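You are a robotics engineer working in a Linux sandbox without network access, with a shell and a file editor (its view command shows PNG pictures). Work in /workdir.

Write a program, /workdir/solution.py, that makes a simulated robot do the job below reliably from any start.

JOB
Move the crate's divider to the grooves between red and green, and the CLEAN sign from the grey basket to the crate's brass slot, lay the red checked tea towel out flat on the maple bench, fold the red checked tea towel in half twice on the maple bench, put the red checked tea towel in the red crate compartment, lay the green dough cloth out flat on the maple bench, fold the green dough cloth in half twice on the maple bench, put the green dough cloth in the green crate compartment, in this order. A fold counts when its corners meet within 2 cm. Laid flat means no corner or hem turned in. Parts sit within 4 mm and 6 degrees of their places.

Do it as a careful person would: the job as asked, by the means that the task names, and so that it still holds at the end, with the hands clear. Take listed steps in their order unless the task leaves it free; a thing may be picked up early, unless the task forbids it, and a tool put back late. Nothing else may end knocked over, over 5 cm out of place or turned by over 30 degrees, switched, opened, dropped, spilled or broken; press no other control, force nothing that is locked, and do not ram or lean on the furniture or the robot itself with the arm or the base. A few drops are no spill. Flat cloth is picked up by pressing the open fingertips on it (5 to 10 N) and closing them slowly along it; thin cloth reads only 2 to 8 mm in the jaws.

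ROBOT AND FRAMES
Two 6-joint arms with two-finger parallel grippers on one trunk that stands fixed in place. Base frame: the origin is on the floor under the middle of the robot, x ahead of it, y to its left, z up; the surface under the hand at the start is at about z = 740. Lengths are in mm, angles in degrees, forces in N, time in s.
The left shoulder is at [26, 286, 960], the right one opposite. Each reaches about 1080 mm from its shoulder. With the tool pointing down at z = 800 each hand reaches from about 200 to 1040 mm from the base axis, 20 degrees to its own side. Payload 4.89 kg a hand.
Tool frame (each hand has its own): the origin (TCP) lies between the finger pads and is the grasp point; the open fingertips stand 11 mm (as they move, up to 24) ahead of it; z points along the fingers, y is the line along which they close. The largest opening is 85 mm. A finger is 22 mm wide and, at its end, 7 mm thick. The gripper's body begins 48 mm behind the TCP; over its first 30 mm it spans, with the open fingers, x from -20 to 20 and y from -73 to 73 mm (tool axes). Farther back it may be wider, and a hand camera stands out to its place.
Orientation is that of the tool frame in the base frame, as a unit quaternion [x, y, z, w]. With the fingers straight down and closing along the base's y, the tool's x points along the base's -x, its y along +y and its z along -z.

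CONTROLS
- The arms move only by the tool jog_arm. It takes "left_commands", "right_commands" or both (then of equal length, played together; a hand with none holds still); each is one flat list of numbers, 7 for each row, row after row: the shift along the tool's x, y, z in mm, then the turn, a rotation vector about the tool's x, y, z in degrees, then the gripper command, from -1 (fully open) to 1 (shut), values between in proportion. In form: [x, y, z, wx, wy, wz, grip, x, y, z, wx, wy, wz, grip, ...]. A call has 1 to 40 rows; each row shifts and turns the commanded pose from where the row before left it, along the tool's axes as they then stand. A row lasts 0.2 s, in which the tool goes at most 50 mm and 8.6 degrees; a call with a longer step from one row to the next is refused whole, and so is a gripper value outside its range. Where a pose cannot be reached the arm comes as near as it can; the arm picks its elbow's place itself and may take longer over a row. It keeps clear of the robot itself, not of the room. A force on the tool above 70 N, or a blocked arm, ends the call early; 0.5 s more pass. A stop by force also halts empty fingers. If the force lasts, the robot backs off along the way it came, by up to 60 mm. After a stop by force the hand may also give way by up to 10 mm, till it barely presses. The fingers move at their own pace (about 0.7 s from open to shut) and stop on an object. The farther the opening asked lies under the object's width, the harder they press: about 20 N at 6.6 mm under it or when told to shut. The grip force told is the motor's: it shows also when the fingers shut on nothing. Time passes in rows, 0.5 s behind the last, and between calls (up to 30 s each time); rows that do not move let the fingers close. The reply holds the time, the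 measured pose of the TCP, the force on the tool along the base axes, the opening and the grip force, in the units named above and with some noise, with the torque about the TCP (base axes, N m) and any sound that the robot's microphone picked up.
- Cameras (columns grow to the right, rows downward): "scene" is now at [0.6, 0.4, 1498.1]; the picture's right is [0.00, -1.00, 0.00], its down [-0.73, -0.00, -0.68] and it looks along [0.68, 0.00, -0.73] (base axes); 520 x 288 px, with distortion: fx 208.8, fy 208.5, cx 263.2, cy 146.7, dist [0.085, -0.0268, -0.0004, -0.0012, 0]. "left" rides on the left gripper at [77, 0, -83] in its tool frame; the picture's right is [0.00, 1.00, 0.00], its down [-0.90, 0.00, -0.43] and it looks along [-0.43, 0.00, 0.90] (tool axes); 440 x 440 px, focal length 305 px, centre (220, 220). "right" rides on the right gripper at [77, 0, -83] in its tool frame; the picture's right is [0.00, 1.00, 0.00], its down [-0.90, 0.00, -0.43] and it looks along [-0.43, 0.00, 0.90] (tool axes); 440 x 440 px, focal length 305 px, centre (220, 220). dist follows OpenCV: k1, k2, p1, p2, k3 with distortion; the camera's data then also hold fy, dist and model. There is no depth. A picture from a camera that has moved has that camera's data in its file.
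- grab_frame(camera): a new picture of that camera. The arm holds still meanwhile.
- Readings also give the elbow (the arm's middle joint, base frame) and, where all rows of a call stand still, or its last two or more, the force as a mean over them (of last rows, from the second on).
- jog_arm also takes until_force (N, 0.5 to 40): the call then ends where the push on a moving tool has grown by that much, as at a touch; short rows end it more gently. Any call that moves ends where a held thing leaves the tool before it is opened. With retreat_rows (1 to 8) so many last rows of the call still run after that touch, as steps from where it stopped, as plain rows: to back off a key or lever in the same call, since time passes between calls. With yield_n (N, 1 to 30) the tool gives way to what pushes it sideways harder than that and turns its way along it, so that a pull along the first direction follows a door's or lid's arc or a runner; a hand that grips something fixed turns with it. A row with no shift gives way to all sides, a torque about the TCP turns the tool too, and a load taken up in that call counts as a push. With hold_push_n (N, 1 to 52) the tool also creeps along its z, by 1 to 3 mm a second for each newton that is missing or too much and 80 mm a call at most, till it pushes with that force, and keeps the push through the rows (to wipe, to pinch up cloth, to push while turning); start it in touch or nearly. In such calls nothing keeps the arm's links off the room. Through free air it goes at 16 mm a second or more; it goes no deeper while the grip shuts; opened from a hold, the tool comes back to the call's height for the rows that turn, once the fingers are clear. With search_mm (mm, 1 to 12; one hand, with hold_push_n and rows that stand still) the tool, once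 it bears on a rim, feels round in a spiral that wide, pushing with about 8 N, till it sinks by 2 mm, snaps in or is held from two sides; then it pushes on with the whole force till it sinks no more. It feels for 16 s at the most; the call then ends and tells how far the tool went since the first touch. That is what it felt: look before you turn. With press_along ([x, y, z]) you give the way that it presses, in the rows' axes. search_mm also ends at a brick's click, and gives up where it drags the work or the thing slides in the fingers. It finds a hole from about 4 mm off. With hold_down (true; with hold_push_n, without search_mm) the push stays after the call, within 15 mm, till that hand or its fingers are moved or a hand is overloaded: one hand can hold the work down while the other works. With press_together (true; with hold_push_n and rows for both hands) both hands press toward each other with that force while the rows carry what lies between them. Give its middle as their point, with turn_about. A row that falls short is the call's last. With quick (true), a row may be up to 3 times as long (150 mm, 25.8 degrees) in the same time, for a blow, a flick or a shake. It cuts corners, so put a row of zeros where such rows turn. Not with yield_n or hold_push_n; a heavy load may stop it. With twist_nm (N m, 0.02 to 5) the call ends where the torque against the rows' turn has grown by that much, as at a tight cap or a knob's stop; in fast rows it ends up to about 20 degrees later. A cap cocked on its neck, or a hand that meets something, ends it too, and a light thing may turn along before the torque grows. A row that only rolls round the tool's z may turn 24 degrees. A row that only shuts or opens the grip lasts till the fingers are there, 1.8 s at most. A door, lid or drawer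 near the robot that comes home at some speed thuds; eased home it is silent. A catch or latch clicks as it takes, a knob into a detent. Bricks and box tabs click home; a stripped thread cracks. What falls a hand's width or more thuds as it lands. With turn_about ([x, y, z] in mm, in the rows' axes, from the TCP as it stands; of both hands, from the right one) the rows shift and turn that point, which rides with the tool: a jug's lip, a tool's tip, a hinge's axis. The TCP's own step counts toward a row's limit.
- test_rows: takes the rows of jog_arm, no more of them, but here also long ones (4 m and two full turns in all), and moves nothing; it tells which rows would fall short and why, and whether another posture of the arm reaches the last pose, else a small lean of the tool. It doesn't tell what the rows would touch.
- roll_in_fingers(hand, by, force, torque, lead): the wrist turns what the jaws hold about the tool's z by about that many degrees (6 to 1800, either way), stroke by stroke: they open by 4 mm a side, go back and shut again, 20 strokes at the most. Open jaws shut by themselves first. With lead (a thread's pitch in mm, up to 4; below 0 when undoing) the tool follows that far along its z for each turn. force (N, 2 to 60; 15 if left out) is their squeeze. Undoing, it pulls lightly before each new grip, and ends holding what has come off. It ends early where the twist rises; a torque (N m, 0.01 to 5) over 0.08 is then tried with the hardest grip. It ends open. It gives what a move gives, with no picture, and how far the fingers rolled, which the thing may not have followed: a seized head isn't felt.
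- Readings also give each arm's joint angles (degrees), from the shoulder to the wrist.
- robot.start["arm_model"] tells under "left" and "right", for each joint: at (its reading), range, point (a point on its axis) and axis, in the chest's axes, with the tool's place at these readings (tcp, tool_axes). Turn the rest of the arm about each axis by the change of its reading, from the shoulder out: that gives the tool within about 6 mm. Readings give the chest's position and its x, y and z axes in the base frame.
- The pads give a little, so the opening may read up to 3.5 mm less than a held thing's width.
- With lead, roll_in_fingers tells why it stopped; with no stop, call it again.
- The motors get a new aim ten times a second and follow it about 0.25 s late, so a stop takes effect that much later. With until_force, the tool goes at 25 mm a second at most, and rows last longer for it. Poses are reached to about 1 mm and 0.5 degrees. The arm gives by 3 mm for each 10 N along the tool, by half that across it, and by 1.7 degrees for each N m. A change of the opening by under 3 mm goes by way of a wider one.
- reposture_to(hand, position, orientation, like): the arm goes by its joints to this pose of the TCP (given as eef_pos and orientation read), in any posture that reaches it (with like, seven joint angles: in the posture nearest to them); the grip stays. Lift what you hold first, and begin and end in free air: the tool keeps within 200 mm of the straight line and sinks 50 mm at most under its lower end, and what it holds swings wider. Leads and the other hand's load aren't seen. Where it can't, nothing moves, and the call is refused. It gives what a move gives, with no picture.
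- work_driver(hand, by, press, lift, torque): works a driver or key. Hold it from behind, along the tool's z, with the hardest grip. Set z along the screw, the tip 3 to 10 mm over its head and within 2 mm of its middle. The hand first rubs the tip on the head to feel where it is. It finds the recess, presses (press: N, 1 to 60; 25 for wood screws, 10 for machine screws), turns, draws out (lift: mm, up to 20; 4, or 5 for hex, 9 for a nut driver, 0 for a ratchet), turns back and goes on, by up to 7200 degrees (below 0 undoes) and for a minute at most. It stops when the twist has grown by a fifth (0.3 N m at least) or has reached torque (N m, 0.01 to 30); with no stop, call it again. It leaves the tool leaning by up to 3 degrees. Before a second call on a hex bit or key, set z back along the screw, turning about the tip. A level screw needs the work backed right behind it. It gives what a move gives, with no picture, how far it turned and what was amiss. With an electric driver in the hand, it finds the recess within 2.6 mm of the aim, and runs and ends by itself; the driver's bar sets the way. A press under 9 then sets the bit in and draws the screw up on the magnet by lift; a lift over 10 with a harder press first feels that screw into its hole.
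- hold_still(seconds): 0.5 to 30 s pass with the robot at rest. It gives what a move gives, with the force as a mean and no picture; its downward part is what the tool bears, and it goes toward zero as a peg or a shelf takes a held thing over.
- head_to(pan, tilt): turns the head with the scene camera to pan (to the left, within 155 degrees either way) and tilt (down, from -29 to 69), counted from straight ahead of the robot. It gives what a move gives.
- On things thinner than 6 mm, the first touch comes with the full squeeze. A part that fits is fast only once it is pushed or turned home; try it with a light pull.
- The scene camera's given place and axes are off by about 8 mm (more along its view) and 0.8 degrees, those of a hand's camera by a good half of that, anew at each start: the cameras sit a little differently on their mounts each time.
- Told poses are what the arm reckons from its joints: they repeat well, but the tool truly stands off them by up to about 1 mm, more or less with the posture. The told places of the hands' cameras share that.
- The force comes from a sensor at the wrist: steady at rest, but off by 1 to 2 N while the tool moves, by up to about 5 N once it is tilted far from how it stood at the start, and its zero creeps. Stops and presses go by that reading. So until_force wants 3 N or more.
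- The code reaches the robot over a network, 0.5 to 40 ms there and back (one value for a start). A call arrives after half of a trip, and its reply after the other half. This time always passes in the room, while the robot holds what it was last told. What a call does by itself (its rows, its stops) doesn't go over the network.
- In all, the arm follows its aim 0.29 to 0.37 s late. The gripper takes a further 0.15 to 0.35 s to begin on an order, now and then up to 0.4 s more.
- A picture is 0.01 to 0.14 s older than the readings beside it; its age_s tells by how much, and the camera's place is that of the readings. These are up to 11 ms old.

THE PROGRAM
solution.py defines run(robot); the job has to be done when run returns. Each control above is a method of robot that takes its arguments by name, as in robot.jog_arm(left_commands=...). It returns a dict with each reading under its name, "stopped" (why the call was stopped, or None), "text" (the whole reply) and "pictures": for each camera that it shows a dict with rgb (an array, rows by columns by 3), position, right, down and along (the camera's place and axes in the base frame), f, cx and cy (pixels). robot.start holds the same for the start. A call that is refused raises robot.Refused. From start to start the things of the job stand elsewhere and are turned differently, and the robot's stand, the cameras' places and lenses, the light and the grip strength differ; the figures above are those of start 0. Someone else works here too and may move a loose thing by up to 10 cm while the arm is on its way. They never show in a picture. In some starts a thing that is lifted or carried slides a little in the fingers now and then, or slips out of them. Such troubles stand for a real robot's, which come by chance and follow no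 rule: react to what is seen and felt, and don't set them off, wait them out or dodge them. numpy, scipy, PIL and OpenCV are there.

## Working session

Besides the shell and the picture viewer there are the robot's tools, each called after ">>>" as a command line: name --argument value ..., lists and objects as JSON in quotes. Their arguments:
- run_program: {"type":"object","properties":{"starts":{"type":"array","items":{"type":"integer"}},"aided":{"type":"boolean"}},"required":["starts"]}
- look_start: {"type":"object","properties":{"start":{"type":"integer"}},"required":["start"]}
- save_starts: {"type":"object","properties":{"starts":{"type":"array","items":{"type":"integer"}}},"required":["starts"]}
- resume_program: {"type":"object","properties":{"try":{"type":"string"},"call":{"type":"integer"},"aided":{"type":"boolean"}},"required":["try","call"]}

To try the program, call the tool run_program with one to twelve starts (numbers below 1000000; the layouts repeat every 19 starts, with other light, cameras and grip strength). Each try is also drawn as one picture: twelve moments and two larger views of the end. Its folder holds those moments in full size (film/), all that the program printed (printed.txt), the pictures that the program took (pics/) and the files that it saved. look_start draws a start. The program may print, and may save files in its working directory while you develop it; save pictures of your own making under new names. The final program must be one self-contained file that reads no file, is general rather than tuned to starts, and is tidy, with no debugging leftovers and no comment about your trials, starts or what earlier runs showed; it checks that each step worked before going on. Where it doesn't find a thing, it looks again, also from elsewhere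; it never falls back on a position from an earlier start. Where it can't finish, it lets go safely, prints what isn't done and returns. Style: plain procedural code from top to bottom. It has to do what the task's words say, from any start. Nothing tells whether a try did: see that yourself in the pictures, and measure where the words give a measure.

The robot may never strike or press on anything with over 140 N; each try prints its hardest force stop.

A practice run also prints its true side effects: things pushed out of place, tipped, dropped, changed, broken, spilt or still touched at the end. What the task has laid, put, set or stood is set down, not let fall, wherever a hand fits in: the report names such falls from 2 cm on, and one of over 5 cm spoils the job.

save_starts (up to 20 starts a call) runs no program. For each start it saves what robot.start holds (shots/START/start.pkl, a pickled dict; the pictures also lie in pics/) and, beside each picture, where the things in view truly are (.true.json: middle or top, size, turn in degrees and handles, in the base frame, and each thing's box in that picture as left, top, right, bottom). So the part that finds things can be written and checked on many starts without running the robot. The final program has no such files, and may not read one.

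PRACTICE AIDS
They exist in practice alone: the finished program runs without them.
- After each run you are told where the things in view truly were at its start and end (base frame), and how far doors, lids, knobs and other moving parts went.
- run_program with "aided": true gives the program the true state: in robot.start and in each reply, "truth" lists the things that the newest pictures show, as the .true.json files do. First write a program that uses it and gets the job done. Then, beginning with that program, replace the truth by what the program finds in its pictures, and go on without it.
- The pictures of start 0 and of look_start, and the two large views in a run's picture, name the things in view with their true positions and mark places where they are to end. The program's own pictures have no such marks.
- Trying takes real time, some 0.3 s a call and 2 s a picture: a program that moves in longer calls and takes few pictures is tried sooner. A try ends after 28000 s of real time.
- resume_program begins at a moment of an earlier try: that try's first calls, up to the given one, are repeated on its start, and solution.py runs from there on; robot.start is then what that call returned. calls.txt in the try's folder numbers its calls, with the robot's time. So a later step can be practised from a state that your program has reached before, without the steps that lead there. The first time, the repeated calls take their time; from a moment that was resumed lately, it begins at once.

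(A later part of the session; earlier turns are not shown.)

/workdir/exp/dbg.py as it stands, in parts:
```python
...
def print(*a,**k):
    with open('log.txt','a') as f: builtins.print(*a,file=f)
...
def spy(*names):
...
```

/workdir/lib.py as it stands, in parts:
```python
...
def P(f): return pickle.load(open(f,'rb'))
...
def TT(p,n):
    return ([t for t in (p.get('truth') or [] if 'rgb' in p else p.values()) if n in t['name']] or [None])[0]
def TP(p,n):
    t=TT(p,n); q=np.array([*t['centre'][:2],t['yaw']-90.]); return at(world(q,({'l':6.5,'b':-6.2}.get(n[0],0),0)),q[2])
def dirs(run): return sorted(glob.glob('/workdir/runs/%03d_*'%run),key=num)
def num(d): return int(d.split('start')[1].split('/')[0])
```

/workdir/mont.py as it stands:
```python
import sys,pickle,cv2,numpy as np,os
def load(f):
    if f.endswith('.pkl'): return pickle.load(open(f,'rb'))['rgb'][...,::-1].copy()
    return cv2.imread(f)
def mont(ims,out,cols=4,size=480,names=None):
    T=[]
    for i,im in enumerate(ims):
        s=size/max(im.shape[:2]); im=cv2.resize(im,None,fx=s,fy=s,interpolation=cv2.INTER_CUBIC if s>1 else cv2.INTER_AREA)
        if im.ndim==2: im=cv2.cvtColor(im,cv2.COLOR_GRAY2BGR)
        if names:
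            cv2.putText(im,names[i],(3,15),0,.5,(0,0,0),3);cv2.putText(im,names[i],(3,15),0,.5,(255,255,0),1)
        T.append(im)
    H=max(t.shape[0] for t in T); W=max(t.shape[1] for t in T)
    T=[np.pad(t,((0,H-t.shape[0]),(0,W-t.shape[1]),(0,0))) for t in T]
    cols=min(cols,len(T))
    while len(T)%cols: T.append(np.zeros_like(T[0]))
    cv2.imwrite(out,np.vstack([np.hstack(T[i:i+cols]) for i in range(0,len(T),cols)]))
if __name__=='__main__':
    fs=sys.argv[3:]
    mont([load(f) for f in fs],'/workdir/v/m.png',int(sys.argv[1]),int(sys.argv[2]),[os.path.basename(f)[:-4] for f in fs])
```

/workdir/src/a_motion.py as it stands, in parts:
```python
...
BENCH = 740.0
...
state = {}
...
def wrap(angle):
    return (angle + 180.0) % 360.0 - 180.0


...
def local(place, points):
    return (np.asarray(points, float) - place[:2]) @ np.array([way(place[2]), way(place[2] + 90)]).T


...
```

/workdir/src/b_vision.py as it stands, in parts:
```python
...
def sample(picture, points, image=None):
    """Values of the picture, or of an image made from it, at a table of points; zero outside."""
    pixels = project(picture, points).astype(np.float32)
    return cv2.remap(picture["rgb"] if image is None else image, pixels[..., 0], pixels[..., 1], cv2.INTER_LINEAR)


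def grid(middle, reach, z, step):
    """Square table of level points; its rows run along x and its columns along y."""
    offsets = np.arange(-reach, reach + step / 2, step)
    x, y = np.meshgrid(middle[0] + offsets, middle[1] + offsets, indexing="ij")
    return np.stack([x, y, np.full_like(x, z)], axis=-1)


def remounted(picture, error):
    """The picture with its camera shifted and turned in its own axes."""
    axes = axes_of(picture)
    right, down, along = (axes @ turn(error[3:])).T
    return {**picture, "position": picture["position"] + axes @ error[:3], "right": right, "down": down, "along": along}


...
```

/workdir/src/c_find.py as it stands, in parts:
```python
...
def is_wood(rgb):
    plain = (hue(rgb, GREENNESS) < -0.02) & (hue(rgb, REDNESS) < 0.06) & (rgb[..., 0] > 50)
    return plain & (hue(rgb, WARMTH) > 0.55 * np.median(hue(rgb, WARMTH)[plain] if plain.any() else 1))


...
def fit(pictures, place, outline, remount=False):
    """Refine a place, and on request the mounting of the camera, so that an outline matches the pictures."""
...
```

>>> run_program --starts '[20,21,22,23,25,26,28,30,31,34,35,37]' --aided true

```text
start 20: the program ran to its end; ended at 11 s after 11 calls; force stops 0; side effects: none; picture: runs/029_start20/film.png
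truly, at the start (base frame, mm): linen crate middle [664.0, -253.0, 765.0], turned -59.0 degrees; crate divider middle [808.0, -167.0, 779.0], turned -59.0 degrees; clean sign middle [430.0, 476.0, 781.0], turned -89.0 degrees; red checked tea towel middle [711.0, 479.0, 759.0], its own corners [[809.0, 588.0, 746.0], [613.0, 588.0, 768.0], [642.0, 370.0, 747.0], [799.0, 373.0, 749.0]], 32% lying open; maple bench top [810.0, 190.0, 740.0], turned 90.0 degrees; red crate compartment top [748.0, -203.0, 746.0], turned -59.0 degrees; green dough cloth middle [539.0, 478.0, 758.0], its own corners [[616.0, 561.0, 767.0], [444.0, 572.0, 753.0], [448.0, 378.0, 745.0], [633.0, 383.0, 745.0]], 47% lying open; green crate compartment top [578.0, -304.0, 746.0], turned -59.0 degrees; grey wash basket middle [623.0, 478.0, 767.0], turned -89.0 degrees
truly, at the end (base frame, mm): linen crate middle [664.0, -253.0, 765.0], turned -59.0 degrees; crate divider middle [808.0, -167.0, 779.0], turned -59.0 degrees; clean sign middle [430.0, 476.0, 781.0], turned -89.0 degrees; red checked tea towel middle [711.0, 479.0, 759.0], its own corners [[809.0, 588.0, 746.0], [613.0, 588.0, 768.0], [642.0, 370.0, 747.0], [799.0, 373.0, 749.0]], 32% lying open; maple bench top [810.0, 190.0, 740.0], turned 90.0 degrees; red crate compartment top [748.0, -203.0, 746.0], turned -59.0 degrees; green dough cloth middle [539.0, 478.0, 758.0], its own corners [[616.0, 561.0, 767.0], [444.0, 572.0, 753.0], [448.0, 378.0, 745.0], [633.0, 383.0, 745.0]], 47% lying open; green crate compartment top [578.0, -304.0, 746.0], turned -59.0 degrees; grey wash basket middle [623.0, 478.0, 767.0], turned -89.0 degrees

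start 21: the program ran to its end; ended at 74 s after 46 calls; force stops 0; side effects: none; picture: runs/029_start21/film.png
truly, at the start (base frame, mm): linen crate middle [693.0, -387.0, 765.0], turned -163.0 degrees; crate divider middle [741.0, -547.0, 779.0], turned -163.0 degrees; clean sign middle [432.0, 245.0, 781.0], turned -87.0 degrees; red checked tea towel middle [713.0, 262.0, 759.0], its own corners [[805.0, 376.0, 746.0], [609.0, 366.0, 768.0], [649.0, 149.0, 747.0], [806.0, 160.0, 749.0]], 32% lying open; maple bench top [810.0, -10.0, 740.0], turned 90.0 degrees; red crate compartment top [722.0, -481.0, 746.0], turned -163.0 degrees; green dough cloth middle [541.0, 252.0, 758.0], its own corners [[613.0, 339.0, 767.0], [441.0, 341.0, 753.0], [455.0, 148.0, 745.0], [640.0, 162.0, 745.0]], 46% lying open; green crate compartment top [665.0, -291.0, 746.0], turned -163.0 degrees; grey wash basket middle [625.0, 256.0, 767.0], turned -87.0 degrees
truly, at the end (base frame, mm): linen crate middle [631.0, -441.0, 765.0], turned -91.0 degrees; crate divider middle [798.0, -443.0, 779.0], turned -91.0 degrees; clean sign middle [432.0, 245.0, 781.0], turned -87.0 degrees; red checked tea towel middle [713.0, 262.0, 759.0], its own corners [[805.0, 376.0, 746.0], [609.0, 366.0, 768.0], [649.0, 149.0, 747.0], [806.0, 160.0, 749.0]], 32% lying open; maple bench top [810.0, -10.0, 740.0], turned 90.0 degrees; red crate compartment top [730.0, -443.0, 746.0], turned -91.0 degrees; green dough cloth middle [541.0, 252.0, 758.0], its own corners [[613.0, 339.0, 767.0], [441.0, 341.0, 753.0], [455.0, 148.0, 745.0], [640.0, 162.0, 745.0]], 46% lying open; green crate compartment top [532.0, -440.0, 746.0], turned -91.0 degrees; grey wash basket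 middle [625.0, 256.0, 767.0], turned -87.0 degrees

start 22: the program ran to its end; ended at 74 s after 50 calls; force stops 0; side effects: none; picture: runs/029_start22/film.png
truly, at the start (base frame, mm): linen crate middle [657.0, -360.0, 765.0], turned 56.0 degrees; crate divider middle [518.0, -267.0, 779.0], turned 56.0 degrees; clean sign middle [387.0, 401.0, 781.0], turned -102.0 degrees; red checked tea towel middle [662.0, 343.0, 759.0], its own corners [[781.0, 429.0, 746.0], [590.0, 471.0, 767.0], [571.0, 252.0, 747.0], [726.0, 221.0, 749.0]], 33% lying open; maple bench top [760.0, 40.0, 740.0], turned 90.0 degrees; red crate compartment top [575.0, -305.0, 746.0], turned 56.0 degrees; green dough cloth middle [494.0, 380.0, 758.0], its own corners [[586.0, 445.0, 767.0], [421.0, 492.0, 753.0], [383.0, 301.0, 745.0], [566.0, 266.0, 745.0]], 46% lying open; green crate compartment top [740.0, -415.0, 746.0], turned 56.0 degrees; grey wash basket middle [576.0, 361.0, 767.0], turned -102.0 degrees
truly, at the end (base frame, mm): linen crate middle [565.0, -437.0, 765.0], turned 90.0 degrees; crate divider middle [575.0, -443.0, 801.0], turned 85.0 degrees; clean sign middle [387.0, 401.0, 781.0], turned -102.0 degrees; red checked tea towel middle [662.0, 343.0, 759.0], its own corners [[781.0, 429.0, 746.0], [590.0, 471.0, 767.0], [571.0, 252.0, 747.0], [726.0, 221.0, 749.0]], 33% lying open; maple bench top [760.0, 40.0, 740.0], turned 90.0 degrees; red crate compartment top [466.0, -436.0, 746.0], turned 90.0 degrees; green dough cloth middle [494.0, 380.0, 758.0], its own corners [[586.0, 445.0, 767.0], [421.0, 492.0, 753.0], [383.0, 301.0, 745.0], [566.0, 266.0, 745.0]], 46% lying open; green crate compartment top [664.0, -437.0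, 746.0], turned 90.0 degrees; grey wash basket middle [576.0, 361.0, 767.0], turned -102.0 degrees

start 23: the program ran to its end; ended at 103 s after 65 calls; force stops 0; side effects: none; picture: runs/029_start23/film.png
truly, at the start (base frame, mm): linen crate middle [749.0, -103.0, 765.0], turned -85.0 degrees; crate divider middle [916.0, -89.0, 779.0], turned -85.0 degrees; clean sign middle [426.0, 514.0, 781.0], turned -92.0 degrees; red checked tea towel middle [707.0, 504.0, 759.0], its own corners [[809.0, 609.0, 746.0], [614.0, 618.0, 768.0], [632.0, 398.0, 747.0], [790.0, 394.0, 749.0]], 32% lying open; maple bench top [810.0, 190.0, 740.0], turned 90.0 degrees; red crate compartment top [847.0, -94.0, 746.0], turned -85.0 degrees; green dough cloth middle [535.0, 511.0, 758.0], its own corners [[614.0, 590.0, 767.0], [444.0, 609.0, 753.0], [439.0, 415.0, 745.0], [625.0, 412.0, 745.0]], 46% lying open; green crate compartment top [650.0, -111.0, 746.0], turned -85.0 degrees; grey wash basket middle [618.0, 507.0, 767.0], turned -92.0 degrees
truly, at the end (base frame, mm): linen crate middle [628.0, -348.0, 765.0], turned -89.0 degrees; crate divider middle [603.0, -353.0, 749.0], turned -68.0 degrees; clean sign middle [426.0, 514.0, 781.0], turned -92.0 degrees; red checked tea towel middle [707.0, 504.0, 759.0], its own corners [[809.0, 609.0, 746.0], [614.0, 618.0, 768.0], [632.0, 398.0, 747.0], [790.0, 394.0, 749.0]], 32% lying open; maple bench top [810.0, 190.0, 740.0], turned 90.0 degrees; red crate compartment top [727.0, -347.0, 746.0], turned -89.0 degrees; green dough cloth middle [535.0, 511.0, 758.0], its own corners [[614.0, 590.0, 767.0], [444.0, 609.0, 753.0], [439.0, 415.0, 745.0], [625.0, 412.0, 745.0]], 46% lying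 open; green crate compartment top [529.0, -349.0, 746.0], turned -89.0 degrees; grey wash basket middle [618.0, 507.0, 767.0], turned -92.0 degrees

start 25: the program ran to its end; ended at 121 s after 74 calls; force stops 0; side effects: none; picture: runs/029_start25/film.png
truly, at the start (base frame, mm): linen crate middle [594.0, -353.0, 765.0], turned 48.0 degrees; crate divider middle [470.0, -240.0, 779.0], turned 48.0 degrees; clean sign middle [336.0, 366.0, 781.0], turned -89.0 degrees; red checked tea towel middle [617.0, 372.0, 759.0], its own corners [[713.0, 483.0, 746.0], [518.0, 481.0, 768.0], [549.0, 262.0, 747.0], [707.0, 267.0, 749.0]], 32% lying open; maple bench top [710.0, 90.0, 740.0], turned 90.0 degrees; red crate compartment top [521.0, -287.0, 746.0], turned 48.0 degrees; green dough cloth middle [445.0, 369.0, 758.0], its own corners [[519.0, 453.0, 768.0], [349.0, 462.0, 753.0], [355.0, 268.0, 745.0], [540.0, 275.0, 745.0]], 46% lying open; green crate compartment top [668.0, -420.0, 746.0], turned 48.0 degrees; grey wash basket middle [529.0, 370.0, 767.0], turned -89.0 degrees
truly, at the end (base frame, mm): linen crate middle [517.0, -154.0, 765.0], turned 89.0 degrees; crate divider middle [523.0, -154.0, 779.0], turned 89.0 degrees; clean sign middle [712.0, -158.0, 781.0], turned 89.0 degrees; red checked tea towel middle [616.0, 371.0, 759.0], its own corners [[713.0, 482.0, 746.0], [517.0, 480.0, 768.0], [548.0, 262.0, 747.0], [706.0, 266.0, 749.0]], 33% lying open; maple bench top [710.0, 90.0, 740.0], turned 90.0 degrees; red crate compartment top [418.0, -152.0, 746.0], turned 89.0 degrees; green dough cloth middle [444.0, 369.0, 758.0], its own corners [[519.0, 453.0, 768.0], [348.0, 462.0, 753.0], [354.0, 268.0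, 745.0], [539.0, 275.0, 745.0]], 46% lying open; green crate compartment top [616.0, -156.0, 746.0], turned 89.0 degrees

start 26: the program ran to its end; ended at 97 s after 55 calls; force stops 0; side effects: none; picture: runs/029_start26/film.png
truly, at the start (base frame, mm): linen crate middle [923.0, -213.0, 765.0], turned 121.0 degrees; crate divider middle [780.0, -300.0, 779.0], turned 121.0 degrees; clean sign middle [485.0, 516.0, 781.0], turned -100.0 degrees; red checked tea towel middle [761.0, 465.0, 759.0], its own corners [[878.0, 553.0, 746.0], [686.0, 591.0, 768.0], [672.0, 371.0, 747.0], [828.0, 344.0, 749.0]], 33% lying open; maple bench top [860.0, 140.0, 740.0], turned 90.0 degrees; red crate compartment top [839.0, -264.0, 746.0], turned 121.0 degrees; green dough cloth middle [593.0, 497.0, 758.0], its own corners [[684.0, 564.0, 766.0], [517.0, 607.0, 753.0], [484.0, 416.0, 745.0], [667.0, 385.0, 745.0]], 46% lying open; green crate compartment top [1008.0, -162.0, 746.0], turned 121.0 degrees; grey wash basket middle [675.0, 481.0, 767.0], turned -100.0 degrees
truly, at the end (base frame, mm): linen crate middle [660.0, -382.0, 765.0], turned 91.0 degrees; crate divider middle [667.0, -382.0, 779.0], turned 91.0 degrees; clean sign middle [855.0, -378.0, 781.0], turned 91.0 degrees; red checked tea towel middle [764.0, 240.0, 759.0], its own corners [[883.0, 326.0, 746.0], [692.0, 368.0, 768.0], [673.0, 148.0, 746.0], [828.0, 116.0, 749.0]], 33% lying open; maple bench top [860.0, 140.0, 740.0], turned 90.0 degrees; red crate compartment top [562.0, -384.0, 746.0], turned 91.0 degrees; green dough cloth middle [596.0, 277.0, 758.0], its own corners [[690.0, 341.0, 765.0], [523.0, 389.0, 754.0], [485.0, 197.0, 745.0], [668.0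, 163.0, 745.0]], 47% lying open; green crate compartment top [760.0, -380.0, 746.0], turned 91.0 degrees

start 28: the program ran to its end; ended at 64 s after 38 calls; force stops 0; side effects: none; picture: runs/029_start28/film.png
truly, at the start (base frame, mm): linen crate middle [706.0, -254.0, 765.0], turned 87.0 degrees; crate divider middle [538.0, -246.0, 779.0], turned 87.0 degrees; clean sign middle [490.0, 505.0, 781.0], turned -95.0 degrees; red checked tea towel middle [770.0, 482.0, 759.0], its own corners [[877.0, 582.0, 746.0], [682.0, 600.0, 768.0], [691.0, 380.0, 747.0], [848.0, 369.0, 749.0]], 32% lying open; maple bench top [860.0, 190.0, 740.0], turned 90.0 degrees; red crate compartment top [607.0, -249.0, 746.0], turned 87.0 degrees; green dough cloth middle [598.0, 497.0, 758.0], its own corners [[682.0, 573.0, 766.0], [512.0, 599.0, 753.0], [498.0, 405.0, 745.0], [684.0, 394.0, 745.0]], 46% lying open; green crate compartment top [805.0, -258.0, 746.0], turned 87.0 degrees; grey wash basket middle [682.0, 489.0, 767.0], turned -95.0 degrees
truly, at the end (base frame, mm): linen crate middle [667.0, -356.0, 765.0], turned 91.0 degrees; crate divider middle [499.0, -358.0, 779.0], turned 91.0 degrees; clean sign middle [490.0, 505.0, 781.0], turned -95.0 degrees; red checked tea towel middle [770.0, 482.0, 759.0], its own corners [[877.0, 582.0, 746.0], [682.0, 600.0, 768.0], [691.0, 380.0, 747.0], [848.0, 369.0, 749.0]], 32% lying open; maple bench top [860.0, 190.0, 740.0], turned 90.0 degrees; red crate compartment top [569.0, -358.0, 746.0], turned 91.0 degrees; green dough cloth middle [598.0, 497.0, 758.0], its own corners [[682.0, 573.0, 766.0], [512.0, 599.0, 753.0], [498.0, 405.0, 745.0], [684.0, 394.0, 745.0]], 46% lying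 open; green crate compartment top [767.0, -355.0, 746.0], turned 91.0 degrees; grey wash basket middle [682.0, 489.0, 767.0], turned -95.0 degrees

start 30: the program ran to its end; ended at 113 s after 64 calls; force stops 0; side effects: none; picture: runs/029_start30/film.png
truly, at the start (base frame, mm): linen crate middle [943.0, -299.0, 765.0], turned -144.0 degrees; crate divider middle [1042.0, -434.0, 779.0], turned -144.0 degrees; clean sign middle [434.0, 453.0, 781.0], turned -100.0 degrees; red checked tea towel middle [710.0, 403.0, 759.0], its own corners [[827.0, 493.0, 746.0], [634.0, 530.0, 768.0], [622.0, 309.0, 747.0], [777.0, 283.0, 749.0]], 33% lying open; maple bench top [810.0, 90.0, 740.0], turned 90.0 degrees; red crate compartment top [1001.0, -379.0, 746.0], turned -144.0 degrees; green dough cloth middle [541.0, 435.0, 758.0], its own corners [[632.0, 502.0, 766.0], [465.0, 545.0, 753.0], [433.0, 353.0, 745.0], [616.0, 324.0, 745.0]], 46% lying open; green crate compartment top [884.0, -219.0, 746.0], turned -144.0 degrees; grey wash basket middle [623.0, 419.0, 767.0], turned -100.0 degrees
truly, at the end (base frame, mm): linen crate middle [630.0, -441.0, 765.0], turned -91.0 degrees; crate divider middle [623.0, -440.0, 779.0], turned -91.0 degrees; clean sign middle [435.0, -438.0, 781.0], turned -91.0 degrees; red checked tea towel middle [713.0, 282.0, 759.0], its own corners [[830.0, 370.0, 746.0], [638.0, 409.0, 768.0], [623.0, 189.0, 747.0], [778.0, 159.0, 749.0]], 33% lying open; maple bench top [810.0, 90.0, 740.0], turned 90.0 degrees; red crate compartment top [728.0, -442.0, 746.0], turned -91.0 degrees; green dough cloth middle [543.0, 316.0, 758.0], its own corners [[636.0, 382.0, 766.0], [469.0, 426.0, 754.0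], [434.0, 235.0, 745.0], [618.0, 203.0, 745.0]], 47% lying open; green crate compartment top [530.0, -439.0, 746.0], turned -91.0 degrees

start 31: the program ran to its end; ended at 62 s after 38 calls; force stops 0; side effects: none; picture: runs/029_start31/film.png
truly, at the start (base frame, mm): linen crate middle [649.0, -293.0, 765.0], turned 174.0 degrees; crate divider middle [631.0, -459.0, 779.0], turned 174.0 degrees; clean sign middle [339.0, 385.0, 781.0], turned -89.0 degrees; red checked tea towel middle [620.0, 389.0, 759.0], its own corners [[717.0, 498.0, 746.0], [522.0, 498.0, 768.0], [551.0, 280.0, 747.0], [709.0, 283.0, 749.0]], 32% lying open; maple bench top [710.0, 90.0, 740.0], turned 90.0 degrees; red crate compartment top [639.0, -391.0, 746.0], turned 174.0 degrees; green dough cloth middle [448.0, 388.0, 758.0], its own corners [[524.0, 471.0, 767.0], [353.0, 481.0, 753.0], [357.0, 287.0, 745.0], [543.0, 293.0, 745.0]], 46% lying open; green crate compartment top [659.0, -194.0, 746.0], turned 174.0 degrees; grey wash basket middle [532.0, 388.0, 767.0], turned -89.0 degrees
truly, at the end (base frame, mm): linen crate middle [522.0, -441.0, 765.0], turned 92.0 degrees; crate divider middle [354.0, -446.0, 779.0], turned 92.0 degrees; clean sign middle [339.0, 385.0, 781.0], turned -89.0 degrees; red checked tea towel middle [620.0, 389.0, 759.0], its own corners [[717.0, 498.0, 746.0], [522.0, 498.0, 768.0], [551.0, 280.0, 747.0], [709.0, 283.0, 749.0]], 32% lying open; maple bench top [710.0, 90.0, 740.0], turned 90.0 degrees; red crate compartment top [424.0, -444.0, 746.0], turned 92.0 degrees; green dough cloth middle [448.0, 388.0, 758.0], its own corners [[524.0, 471.0, 767.0], [353.0, 481.0, 753.0], [357.0, 287.0, 745.0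], [543.0, 293.0, 745.0]], 46% lying open; green crate compartment top [621.0, -438.0, 746.0], turned 92.0 degrees; grey wash basket middle [532.0, 388.0, 767.0], turned -89.0 degrees

start 34: the program ran to its end; ended at 78 s after 45 calls; force stops 0; side effects: none; picture: runs/029_start34/film.png
truly, at the start (base frame, mm): linen crate middle [879.0, -377.0, 765.0], turned 10.0 degrees; crate divider middle [850.0, -212.0, 779.0], turned 10.0 degrees; clean sign middle [531.0, 363.0, 781.0], turned -86.0 degrees; red checked tea towel middle [812.0, 384.0, 759.0], its own corners [[902.0, 500.0, 746.0], [707.0, 487.0, 768.0], [750.0, 271.0, 747.0], [907.0, 284.0, 749.0]], 32% lying open; maple bench top [910.0, 90.0, 740.0], turned 90.0 degrees; red crate compartment top [862.0, -280.0, 746.0], turned 10.0 degrees; green dough cloth middle [640.0, 372.0, 758.0], its own corners [[711.0, 460.0, 767.0], [539.0, 460.0, 753.0], [556.0, 266.0, 745.0], [741.0, 284.0, 745.0]], 46% lying open; green crate compartment top [896.0, -475.0, 746.0], turned 10.0 degrees; grey wash basket middle [724.0, 378.0, 767.0], turned -86.0 degrees
truly, at the end (base frame, mm): linen crate middle [708.0, -441.0, 765.0], turned 89.0 degrees; crate divider middle [540.0, -436.0, 779.0], turned 89.0 degrees; clean sign middle [531.0, 363.0, 781.0], turned -86.0 degrees; red checked tea towel middle [812.0, 384.0, 759.0], its own corners [[902.0, 500.0, 746.0], [707.0, 487.0, 768.0], [750.0, 271.0, 747.0], [907.0, 284.0, 749.0]], 32% lying open; maple bench top [910.0, 90.0, 740.0], turned 90.0 degrees; red crate compartment top [609.0, -439.0, 746.0], turned 89.0 degrees; green dough cloth middle [640.0, 372.0, 758.0], its own corners [[711.0, 460.0, 767.0],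 [539.0, 460.0, 753.0], [556.0, 266.0, 745.0], [741.0, 284.0, 745.0]], 46% lying open; green crate compartment top [807.0, -443.0, 746.0], turned 89.0 degrees; grey wash basket middle [724.0, 378.0, 767.0], turned -86.0 degrees

start 35: the program ran to its end; ended at 90 s after 56 calls; force stops 0; side effects: none; picture: runs/029_start35/film.png
truly, at the start (base frame, mm): linen crate middle [502.0, -292.0, 765.0], turned -90.0 degrees; crate divider middle [670.0, -292.0, 779.0], turned -90.0 degrees; clean sign middle [331.0, 221.0, 781.0], turned -84.0 degrees; red checked tea towel middle [610.0, 250.0, 759.0], its own corners [[698.0, 368.0, 746.0], [503.0, 350.0, 768.0], [551.0, 135.0, 747.0], [708.0, 152.0, 749.0]], 32% lying open; maple bench top [710.0, -10.0, 740.0], turned 90.0 degrees; red crate compartment top [601.0, -292.0, 746.0], turned -90.0 degrees; green dough cloth middle [439.0, 233.0, 758.0], its own corners [[508.0, 323.0, 767.0], [336.0, 318.0, 753.0], [358.0, 125.0, 745.0], [542.0, 147.0, 745.0]], 47% lying open; green crate compartment top [403.0, -292.0, 746.0], turned -90.0 degrees; grey wash basket middle [523.0, 241.0, 767.0], turned -84.0 degrees
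truly, at the end (base frame, mm): linen crate middle [531.0, -438.0, 765.0], turned -90.0 degrees; crate divider middle [524.0, -439.0, 779.0], turned -90.0 degrees; clean sign middle [336.0, -439.0, 781.0], turned -90.0 degrees; red checked tea towel middle [611.0, 250.0, 759.0], its own corners [[699.0, 368.0, 746.0], [504.0, 350.0, 768.0], [552.0, 135.0, 747.0], [710.0, 152.0, 749.0]], 32% lying open; maple bench top [710.0, -10.0, 740.0], turned 90.0 degrees; red crate compartment top [629.0, -438.0, 746.0], turned -90.0 degrees; green dough cloth middle [440.0, 233.0, 758.0], its own corners [[510.0, 323.0, 767.0], [337.0, 318.0, 753.0], [358.0, 125.0, 745.0], [543.0, 147.0, 745.0]], 47% lying open; green crate compartment top [431.0, -439.0, 746.0], turned -90.0 degrees

start 37: the program ran to its end; ended at 101 s after 65 calls; force stops 1, the hardest at 70 N; side effects: none; picture: runs/029_start37/film.png
truly, at the start (base frame, mm): linen crate middle [765.0, -359.0, 765.0], turned -51.0 degrees; crate divider middle [896.0, -255.0, 779.0], turned -51.0 degrees; clean sign middle [488.0, 286.0, 781.0], turned -88.0 degrees; red checked tea towel middle [770.0, 296.0, 759.0], its own corners [[864.0, 408.0, 746.0], [669.0, 403.0, 768.0], [703.0, 185.0, 747.0], [860.0, 192.0, 749.0]], 32% lying open; maple bench top [860.0, 40.0, 740.0], turned 90.0 degrees; red crate compartment top [842.0, -298.0, 746.0], turned -51.0 degrees; green dough cloth middle [598.0, 291.0, 758.0], its own corners [[672.0, 376.0, 766.0], [500.0, 383.0, 753.0], [509.0, 189.0, 745.0], [694.0, 198.0, 745.0]], 46% lying open; green crate compartment top [688.0, -421.0, 746.0], turned -51.0 degrees; grey wash basket middle [681.0, 293.0, 767.0], turned -88.0 degrees
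truly, at the end (base frame, mm): linen crate middle [679.0, -441.0, 765.0], turned -89.0 degrees; crate divider middle [658.0, -446.0, 749.0], turned -69.0 degrees; clean sign middle [488.0, 286.0, 781.0], turned -88.0 degrees; red checked tea towel middle [770.0, 296.0, 759.0], its own corners [[864.0, 408.0, 746.0], [669.0, 403.0, 768.0], [703.0, 185.0, 747.0], [860.0, 192.0, 749.0]], 32% lying open; maple bench top [860.0, 40.0, 740.0], turned 90.0 degrees; red crate compartment top [777.0, -439.0, 746.0], turned -89.0 degrees; green dough cloth middle [598.0, 291.0, 758.0], its own corners [[672.0, 376.0, 766.0], [500.0, 383.0, 753.0], [509.0, 189.0, 745.0], [694.0, 198.0, 745.0]], 46% lying open; green crate compartment top [579.0, -444.0, 746.0], turned -89.0 degrees; grey wash basket middle [681.0, 293.0, 767.0], turned -88.0 degrees
```

```bash
cd /workdir
for d in runs/029*; do echo $d $(grep -h '##' $d/log.txt | cut -c1-170); done; for s in 20 22 23; do echo == $s; grep -v '##' runs/029_start$s/log.txt | sed 's/\[0. 0. 0. 0. 0. 0.\]//; s/(pic)//' | cut -c1-170 | head -24; done
```

```text
runs/029_start20 ## FAIL the basket cannot be seen
runs/029_start21 ## survey [ 0.2 -1. -0.6] [ 0.4 -0.9 0.4] [ 3. -162.3] ## FAIL the divider does not go into the grooves
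runs/029_start22 ## survey [-0.3 1.3 0.1] [ 0.8 -0.7 -0.7] [ -1.2 -10.4] ## FAIL the divider does not go into the grooves
runs/029_start23 ## survey [ 0.5 -1. -0.4] [ 0.2 0.1 -0.1] [-3.1 5.3] ## FAIL the divider does not go into the grooves
runs/029_start25 ## survey [-0.1 0.3 -0.8] [ 0.9 0. -0.5] [ -2.1 302. ] ## end [-0.7 1. -0.7] (array([-0.5, 0.1]), 779.0, 0, np.float64(0.0)) (array([188.5, -0.6]), 781.0, 0, np.float64(0.0))
runs/029_start26 ## survey [ 0.7 -0.3 0.1] [-0.7 0.5 -1.8] [-10.7 23.5] ## end [ 0.8 -0.6 -0. ] (array([ 0.5, -0.1]), 779.0, 0, np.float64(0.0)) (array([188.5, 0.6]), 781.0, 0, np.float64(0.0))
runs/029_start28 ## survey [1.4 0.2 1.1] [-1.8 -1. -0.2] [-2.1 -1.2] ## FAIL the divider does not go into the grooves
runs/029_start30 ## survey [-0.2 0.4 -0.2] [-2.5 0.2 -0.8] [-6.1 2.9] ## end [-0.1 0.1 -0.4] (array([ 0.5, -0.9]), 779.0, 0, np.float64(0.0)) (array([188.5, 0.4]), 781.0, 0, np.float64(0.0))
runs/029_start31 ## survey [2. 0.4 0.8] [-0.4 0.5 -1.7] [-0.5 1.5] ## FAIL the divider does not go into the grooves
runs/029_start34 ## survey [ 2.1 0.1 -0.6] [-0. 0.5 -0.2] [-6.4 -6.4] ## FAIL the divider does not go into the grooves
runs/029_start35 ## survey [-1.9 -0.1 0. ] [-0.5 -0. -1.1] [-0.6 18.1] ## end [-1.4 0.8 0.1] (array([0.5, 1. ]), 779.0, 0, np.float64(0.0)) (array([188.5, 1. ]), 781.0, 0, np.float64(0.0))
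runs/029_start37 ## survey [-0. -0.2 -0. ] [0.4 0.7 0.4] [ 1.9 -3.9] ## FAIL the divider does not go into the grooves
== 20
== 22
> fit #11 t=11 ((pic pic pic) [ 660. -364. 325.] ) -> ([ 662.8 -362.4 326.1] [ 1.8 1.3 6.9 0. 0.2 -0. ] 1.00)
> fit #11 t=11 ((pic pic pic) [580. 362. 170.] ) -> ([581.4 360.5 167.3] [ 0. 0.1 4.2 -0.2 0. 0.9] 0.87)
> lower #13 t=18 (right 796.00) -> 795.90
> take #14 t=19 (right [ 701.2 -237. 796. ] arr 26 24) -> True
> fit #18 t=26 ( [ 567.8 -440. 0. ] ) -> ([ 574.2 -438.5 -0.3] [] 1.00)
> slide #18 t=26 (crate [ 573.8 -440. 0. ]) -> None
> fit #20 t=28 ( [ 568.2 -438.5 0. ] ) -> ([ 574. -438.7 -0.3] [] 1.00)
> divider_in #20 t=28 (pic [ 574. -438.7 -0.3]) -> -175.50
> lower #22 t=34 (right 800.00) -> 801.10
> take #23 t=36 (right [ 398.5 -437.8 800. ] arr 22 42) -> True
> fit #26 t=39 ( [ 574. -438.7 -0.3] ) -> ([ 572.5 -438.3 -0.2] [] 0.58)
  #28 jog 11r 2s t=42 r [572.5, -439.1, 842.0] F[-0.1, -1.0, 0.0] o6.0 g29.9 stopped in row 4 (right hand): the force on the tool changed by as muc 
> lower #28 t=42 (right 797.00 4) -> 842.00
  #30 jog 11r 2s t=45 r [572.3, -434.9, 841.3] F[0.2, 0.3, -0.1] o6.0 g30.0 stopped in row 4 (right hand): the force on the tool changed by as muc 
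> lower #30 t=45 (right 797.00 4) -> 841.30
  #32 jog 11r 3s t=48 r [573.0, -440.8, 821.0] F[0.5, -0.3, 1.1] o6.0 g29.8 stopped in row 9 (right hand): the force on the tool changed by as muc 
> lower #32 t=48 (right 797.00 4) -> 821.00
  #34 jog 11r 2s t=52 r [575.1, -439.6, 826.2] F[-0.8, -0.1, -0.8] o6.0 g29.7 stopped in row 7 (right hand): the force on the tool changed by as muc 
> lower #34 t=52 (right 797.00 4) -> 826.20
  #36 jog 11r 2s t=55 r [569.6, -437.7, 827.2] F[0.4, 0.0, -0.8] o6.0 g29.3 stopped in row 7 (right hand): the force on the tool changed by as muc 
> lower #36 t=55 (right 797.00 4) -> 827.20
  #38 jog 11r 1s t=58 r [572.4, -434.3, 839.9] F[-0.3, -0.2, -1.4] o6.0 g29.8 stopped in row 4 (right hand): the force on the tool changed by as muc 
> lower #38 t=58 (right 797.00 4) -> 839.90
  #40 jog 11r 2s t=62 r [572.8, -442.3, 821.1] F[0.5, 0.3, 1.5] o6.0 g29.0 stopped in row 8 (right hand): the force on the tool changed by as muc 
== 23
> fit #11 t=11 ((pic pic pic) [ 738. -106. 185.] ) -> ([ 741.9 -102.7 184.6] [ 2.2 -1.9 -5.9 0.3 -0.1 0.4] 1.00)
> fit #11 t=11 ((pic pic pic) [628. 506. 178.] ) -> ([624. 506.7 177.9] [ 3.6 -1.6 3.3 -0.2 -0.6 0.6] 0.92)
> lower #13 t=16 (right 796.00) -> 795.90
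> take #14 t=18 (right [694. 19.4 796. ] arr 26 24) -> True
> fit #18 t=25 ( [ 615.9 -349.7 180. ] ) -> ([ 620.7 -347.2 180.5] [] 1.00)
> slide #18 t=25 (crate [ 621.9 -349.7 180. ]) -> None
> fit #20 t=26 ( [ 614.7 -347.2 180. ] ) -> ([ 621. -347.2 180.5] [] 1.00)
> divider_in #20 t=26 (pic [ 621. -347.2 180.5]) -> -174.50
> lower #22 t=33 (right 800.00) -> 800.90
> take #23 t=34 (right [ 795.5 -345.7 800. ] arr 22 42) -> True
> fit #26 t=37 ( [ 621. -347.2 180.5] ) -> ([ 621.1 -347.1 180.2] [] 0.87)
  #28 jog 11r 2s t=40 r [620.7, -346.7, 841.8] F[0.1, -0.4, 1.2] o6.1 g24.7 stopped in row 4 (right hand): the force on the tool changed by as muc 
> lower #28 t=40 (right 797.00 4) -> 841.80
  #30 jog 11r 2s t=43 r [622.1, -349.2, 842.7] F[0.5, -0.3, 0.0] o6.1 g24.6 stopped in row 4 (right hand): the force on the tool changed by as muc 
> lower #30 t=43 (right 797.00 4) -> 842.70
  #32 jog 11r 2s t=45 r [620.5, -345.9, 842.6] F[0.5, -0.3, 0.0] o6.1 g25.2 stopped in row 3 (right hand): the force on the tool changed by as muc 
> lower #32 t=45 (right 797.00 4) -> 842.60
  #34 jog 11r 2s t=48 r [618.3, -346.3, 841.7] F[0.8, -0.5, 0.4] o6.1 g25.2 stopped in row 4 (right hand): the force on the tool changed by as muc 
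> lower #34 t=48 (right 797.00 4) -> 841.70
  #36 jog 11r 1s t=50 r [623.6, -346.8, 842.9] F[0.5, -0.6, 0.2] o6.1 g24.8 stopped in row 4 (right hand): the force on the tool changed by as muc 
> lower #36 t=50 (right 797.00 4) -> 842.90
  #38 jog 11r 2s t=53 r [621.1, -351.9, 841.5] F[0.8, 0.1, 1.8] o6.1 g24.8 stopped in row 4 (right hand): the force on the tool changed by as muc 
> lower #38 t=53 (right 797.00 4) -> 841.50
  #40 jog 11r 2s t=56 r [620.7, -343.1, 821.3] F[0.9, -0.4, 1.5] o6.1 g25.1 stopped in row 8 (right hand): the force on the tool changed by as muc 
```

```bash
cd /workdir; for d in runs/029*; do echo $(basename $d) $(grep -h 'divider_in\|> lower\|sign_in\|height_of' $d/log.txt | sed 's/#.*->//; s/> //; s/lower//; s/\.\(.\)0/.\1/' ); done; grep -h 'limit' runs/029*/log.txt | cut -c1-160
python3 - <<'E'
exec(open('lib.py').read())
ims=[];names=[]
for d in dirs(29):
    for f in sorted(glob.glob(d+'/p*right.pkl')):
        p=P(f)
        if p['who'][1]=='insert' or p['who'][1]=='move_sign':
            q=remounted(p,p['state']['mounts']['right']); state.update(p['state'])
            if p['who'][1]=='insert':
                c=TP(p,'linen'); r=fit([q],state['crate'],crate_edges); t=TT(p,'divider' if p['who'][2]=='move_divider' else 'sign')
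                print(num(d),p['who'][2],'top',local(c,state['crate'][:2]),'hover',local(c,r[0][:2]),'%.2f'%r[2],'dyaw %.1f %.1f'%(wrap(state['crate'][2]-c[2]),wrap(r[0][2]-c[2])),'in hand',t and (local(c,t['centre'][:2])-local(c,p['poses']['right'][0][:2]),t['tilt'],round(t['centre'][2]-p['poses']['right'][0][2])))
            if num(d) in (23,25,26): ims.append(p['rgb'][...,::-1].copy()); names.append(str(num(d)))
mont(ims[:8],'v/m.png',4,440,names)
E
```

```text
029_start20
029_start21 795.4 divider_in -149.5 802.9 divider_in -150.5 830.5 divider_in -151.5 830.6 divider_in -151.5 830.5
029_start22 795.9 divider_in -175.5 801.1 842.0 841.3 821.0 826.2 827.2 839.9 821.1 848.8 height_of 824.8 divider_in None divider_in None divider_in None
029_start23 795.9 divider_in -174.5 800.9 841.8 842.7 842.6 841.7 842.9 841.5 821.3 850.0 height_of 826.0 divider_in 0 800.2 divider_in 0 799.8 divider_in 0 799.9
029_start25 796.3 divider_in -170.5 800.4 835.8 802.7 835.8 height_of 811.8 sign_in [334.4 364.9] 822.6 827.2 827.2 859.0 858.9 856.9 856.4 854.7 863.6 863.6 835.6 863.4 863.0 860.1 839.8 height_of 815.8
029_start26 795.8 divider_in -174.5 801.1 801.1 836.3 height_of 812.3 800.9 sign_in [487.2 298.2] 822.0 822.1 840.4 height_of 816.4
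029_start28 796.1 divider_in -165.5 835.6 divider_in -161.5 835.9 divider_in -165.5 835.9 divider_in -163.5 835.8
029_start30 795.8 divider_in -175.5 803.5 divider_in -175.5 799.4 839.9 800.5 835.6 height_of 811.6 800.5 sign_in [434.7 333.7] 822.4 831.0 822.4 839.6 height_of 815.6
029_start31 795.5 divider_in -160.5 836.0 divider_in -162.5 836.1 divider_in -164.5 836.1 divider_in -165.5 836.0
029_start34 796.8 795.5 divider_in -161.5 835.5 divider_in -161.5 835.6 divider_in -163.5 835.6 divider_in -163.5 835.4
029_start35 796.5 divider_in -173.5 799.7 841.8 840.7 840.8 799.6 836.0 height_of 812.0 sign_in [332.2 221.6] 822.9 850.9 822.6 840.0 height_of 816.0
029_start37 795.9 divider_in -166.5 800.1 842.0 842.6 841.2 844.5 844.6 843.8 843.1 849.7 height_of 825.7 divider_in 0 800.5 divider_in 0 800.2 divider_in 0 800.1
  #47 jog 14r 2s t=67 r [673.1, -441.6, 857.3] F[0.1, -0.3, 1.1] o21.5 g0.1 stopped in row 14 (right hand): the force on the tool passed its limit ['stops so fa
22 g top [2.5 1.3] hover [1.  1.7] 0.58 dyaw -0.3 -0.2 in hand (array([-187.7,  839.4]), 0, -137)
23 g top [ 0.5 -1. ] hover [ 0.4 -1. ] 0.87 dyaw -0.5 -0.8 in hand (array([ 179.9, -863.8]), 0, -138)
25 g top [-1.9  1.9] hover [-0.4  2.7] 0.53 dyaw -0.4 -0.5 in hand (array([-194.9,  513.9]), 0, -137)
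25 g top [-0.4  3.7] hover [-1.2  2.7] 0.54 dyaw -0.5 -0.7 in hand (array([ 0. , -0.2]), 0, -41)
26 g top [-0.5 -0.5] hover [ 1.  -0.8] 0.58 dyaw -0.0 -0.1 in hand (array([-165.6,  901.1]), 0, -138)
26 g top [ 1.  -0.8] hover [ 0.6 -0.3] 0.39 dyaw -0.1 0.0 in hand (array([ 0.1, -0.6]), 0, -41)
30 g top [ 1.1 -0.3] hover [ 0. -0.] 0.88 dyaw -0.3 -0.1 in hand (array([ 203.4, -890.1]), 0, -139)
30 g top [ 0. -0.] hover [-1.2  1.6] 0.55 dyaw -0.1 -0.3 in hand (array([ 0. , -0.2]), 0, -42)
35 g top [-1.3  0.6] hover [-1.4  1.4] 0.59 dyaw 0.1 0.1 in hand (array([ 194.8, -659.2]), 0, -138)
35 g top [-1.4  1.4] hover [-1.2  0.1] 0.40 dyaw 0.1 0.2 in hand (array([0.4, 0.4]), 0, -41)
37 g top [-7.1 -0.2] hover [0.9 0.7] 0.68 dyaw 0.7 0.9 in hand (array([ 178.5, -730.6]), 0, -138)
```

View /workdir/v/m.png

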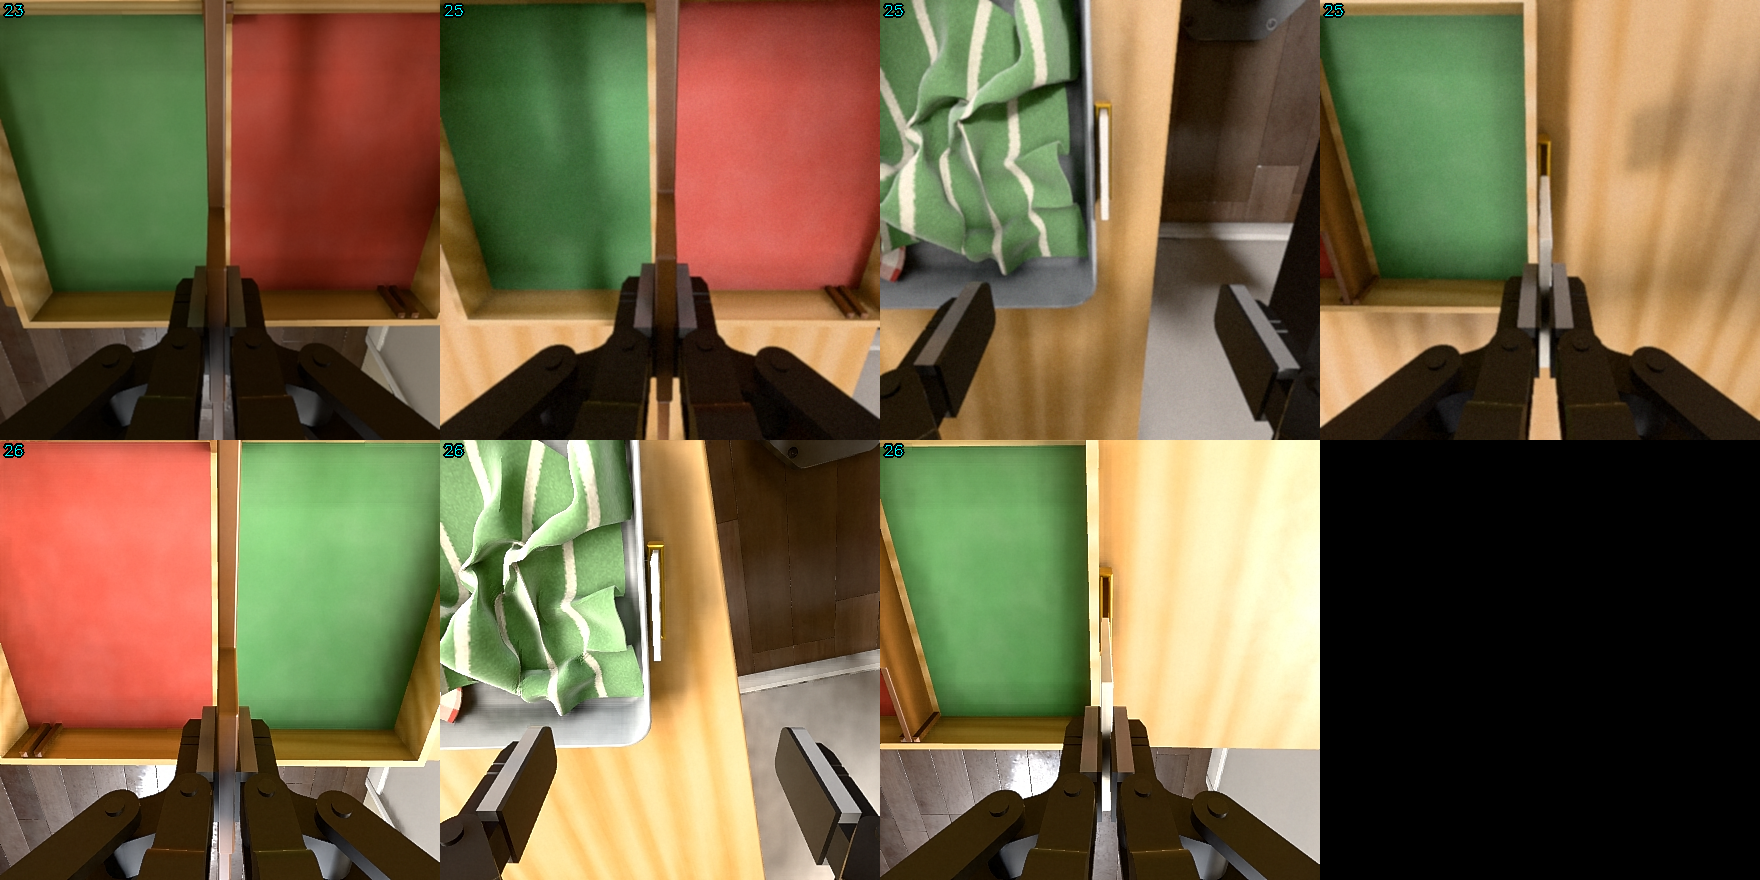

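```bash
cd /workdir; python3 - <<'E'
exec(open('/workdir/lib.py').read())
ims=[]
for n in (20,21,25):
    s=P('/workdir/runs/029_start%d/p002_scene.pkl'%n); table = grid((750, -100), 900, BENCH, 5); rgb = sample(s, table)
    wood = is_wood(rgb)*(1+1*(rgb[..., 0] > 0.62 * np.median(rgb[130:170, 170:230, 0])))
    ims+=[rgb[::-1,::-1,::-1].copy(),(wood*127).astype(np.uint8)[::-1,::-1].copy()]
mont(ims,'/workdir/v/m.png',6,300)
E
```

```text
(no output)
```

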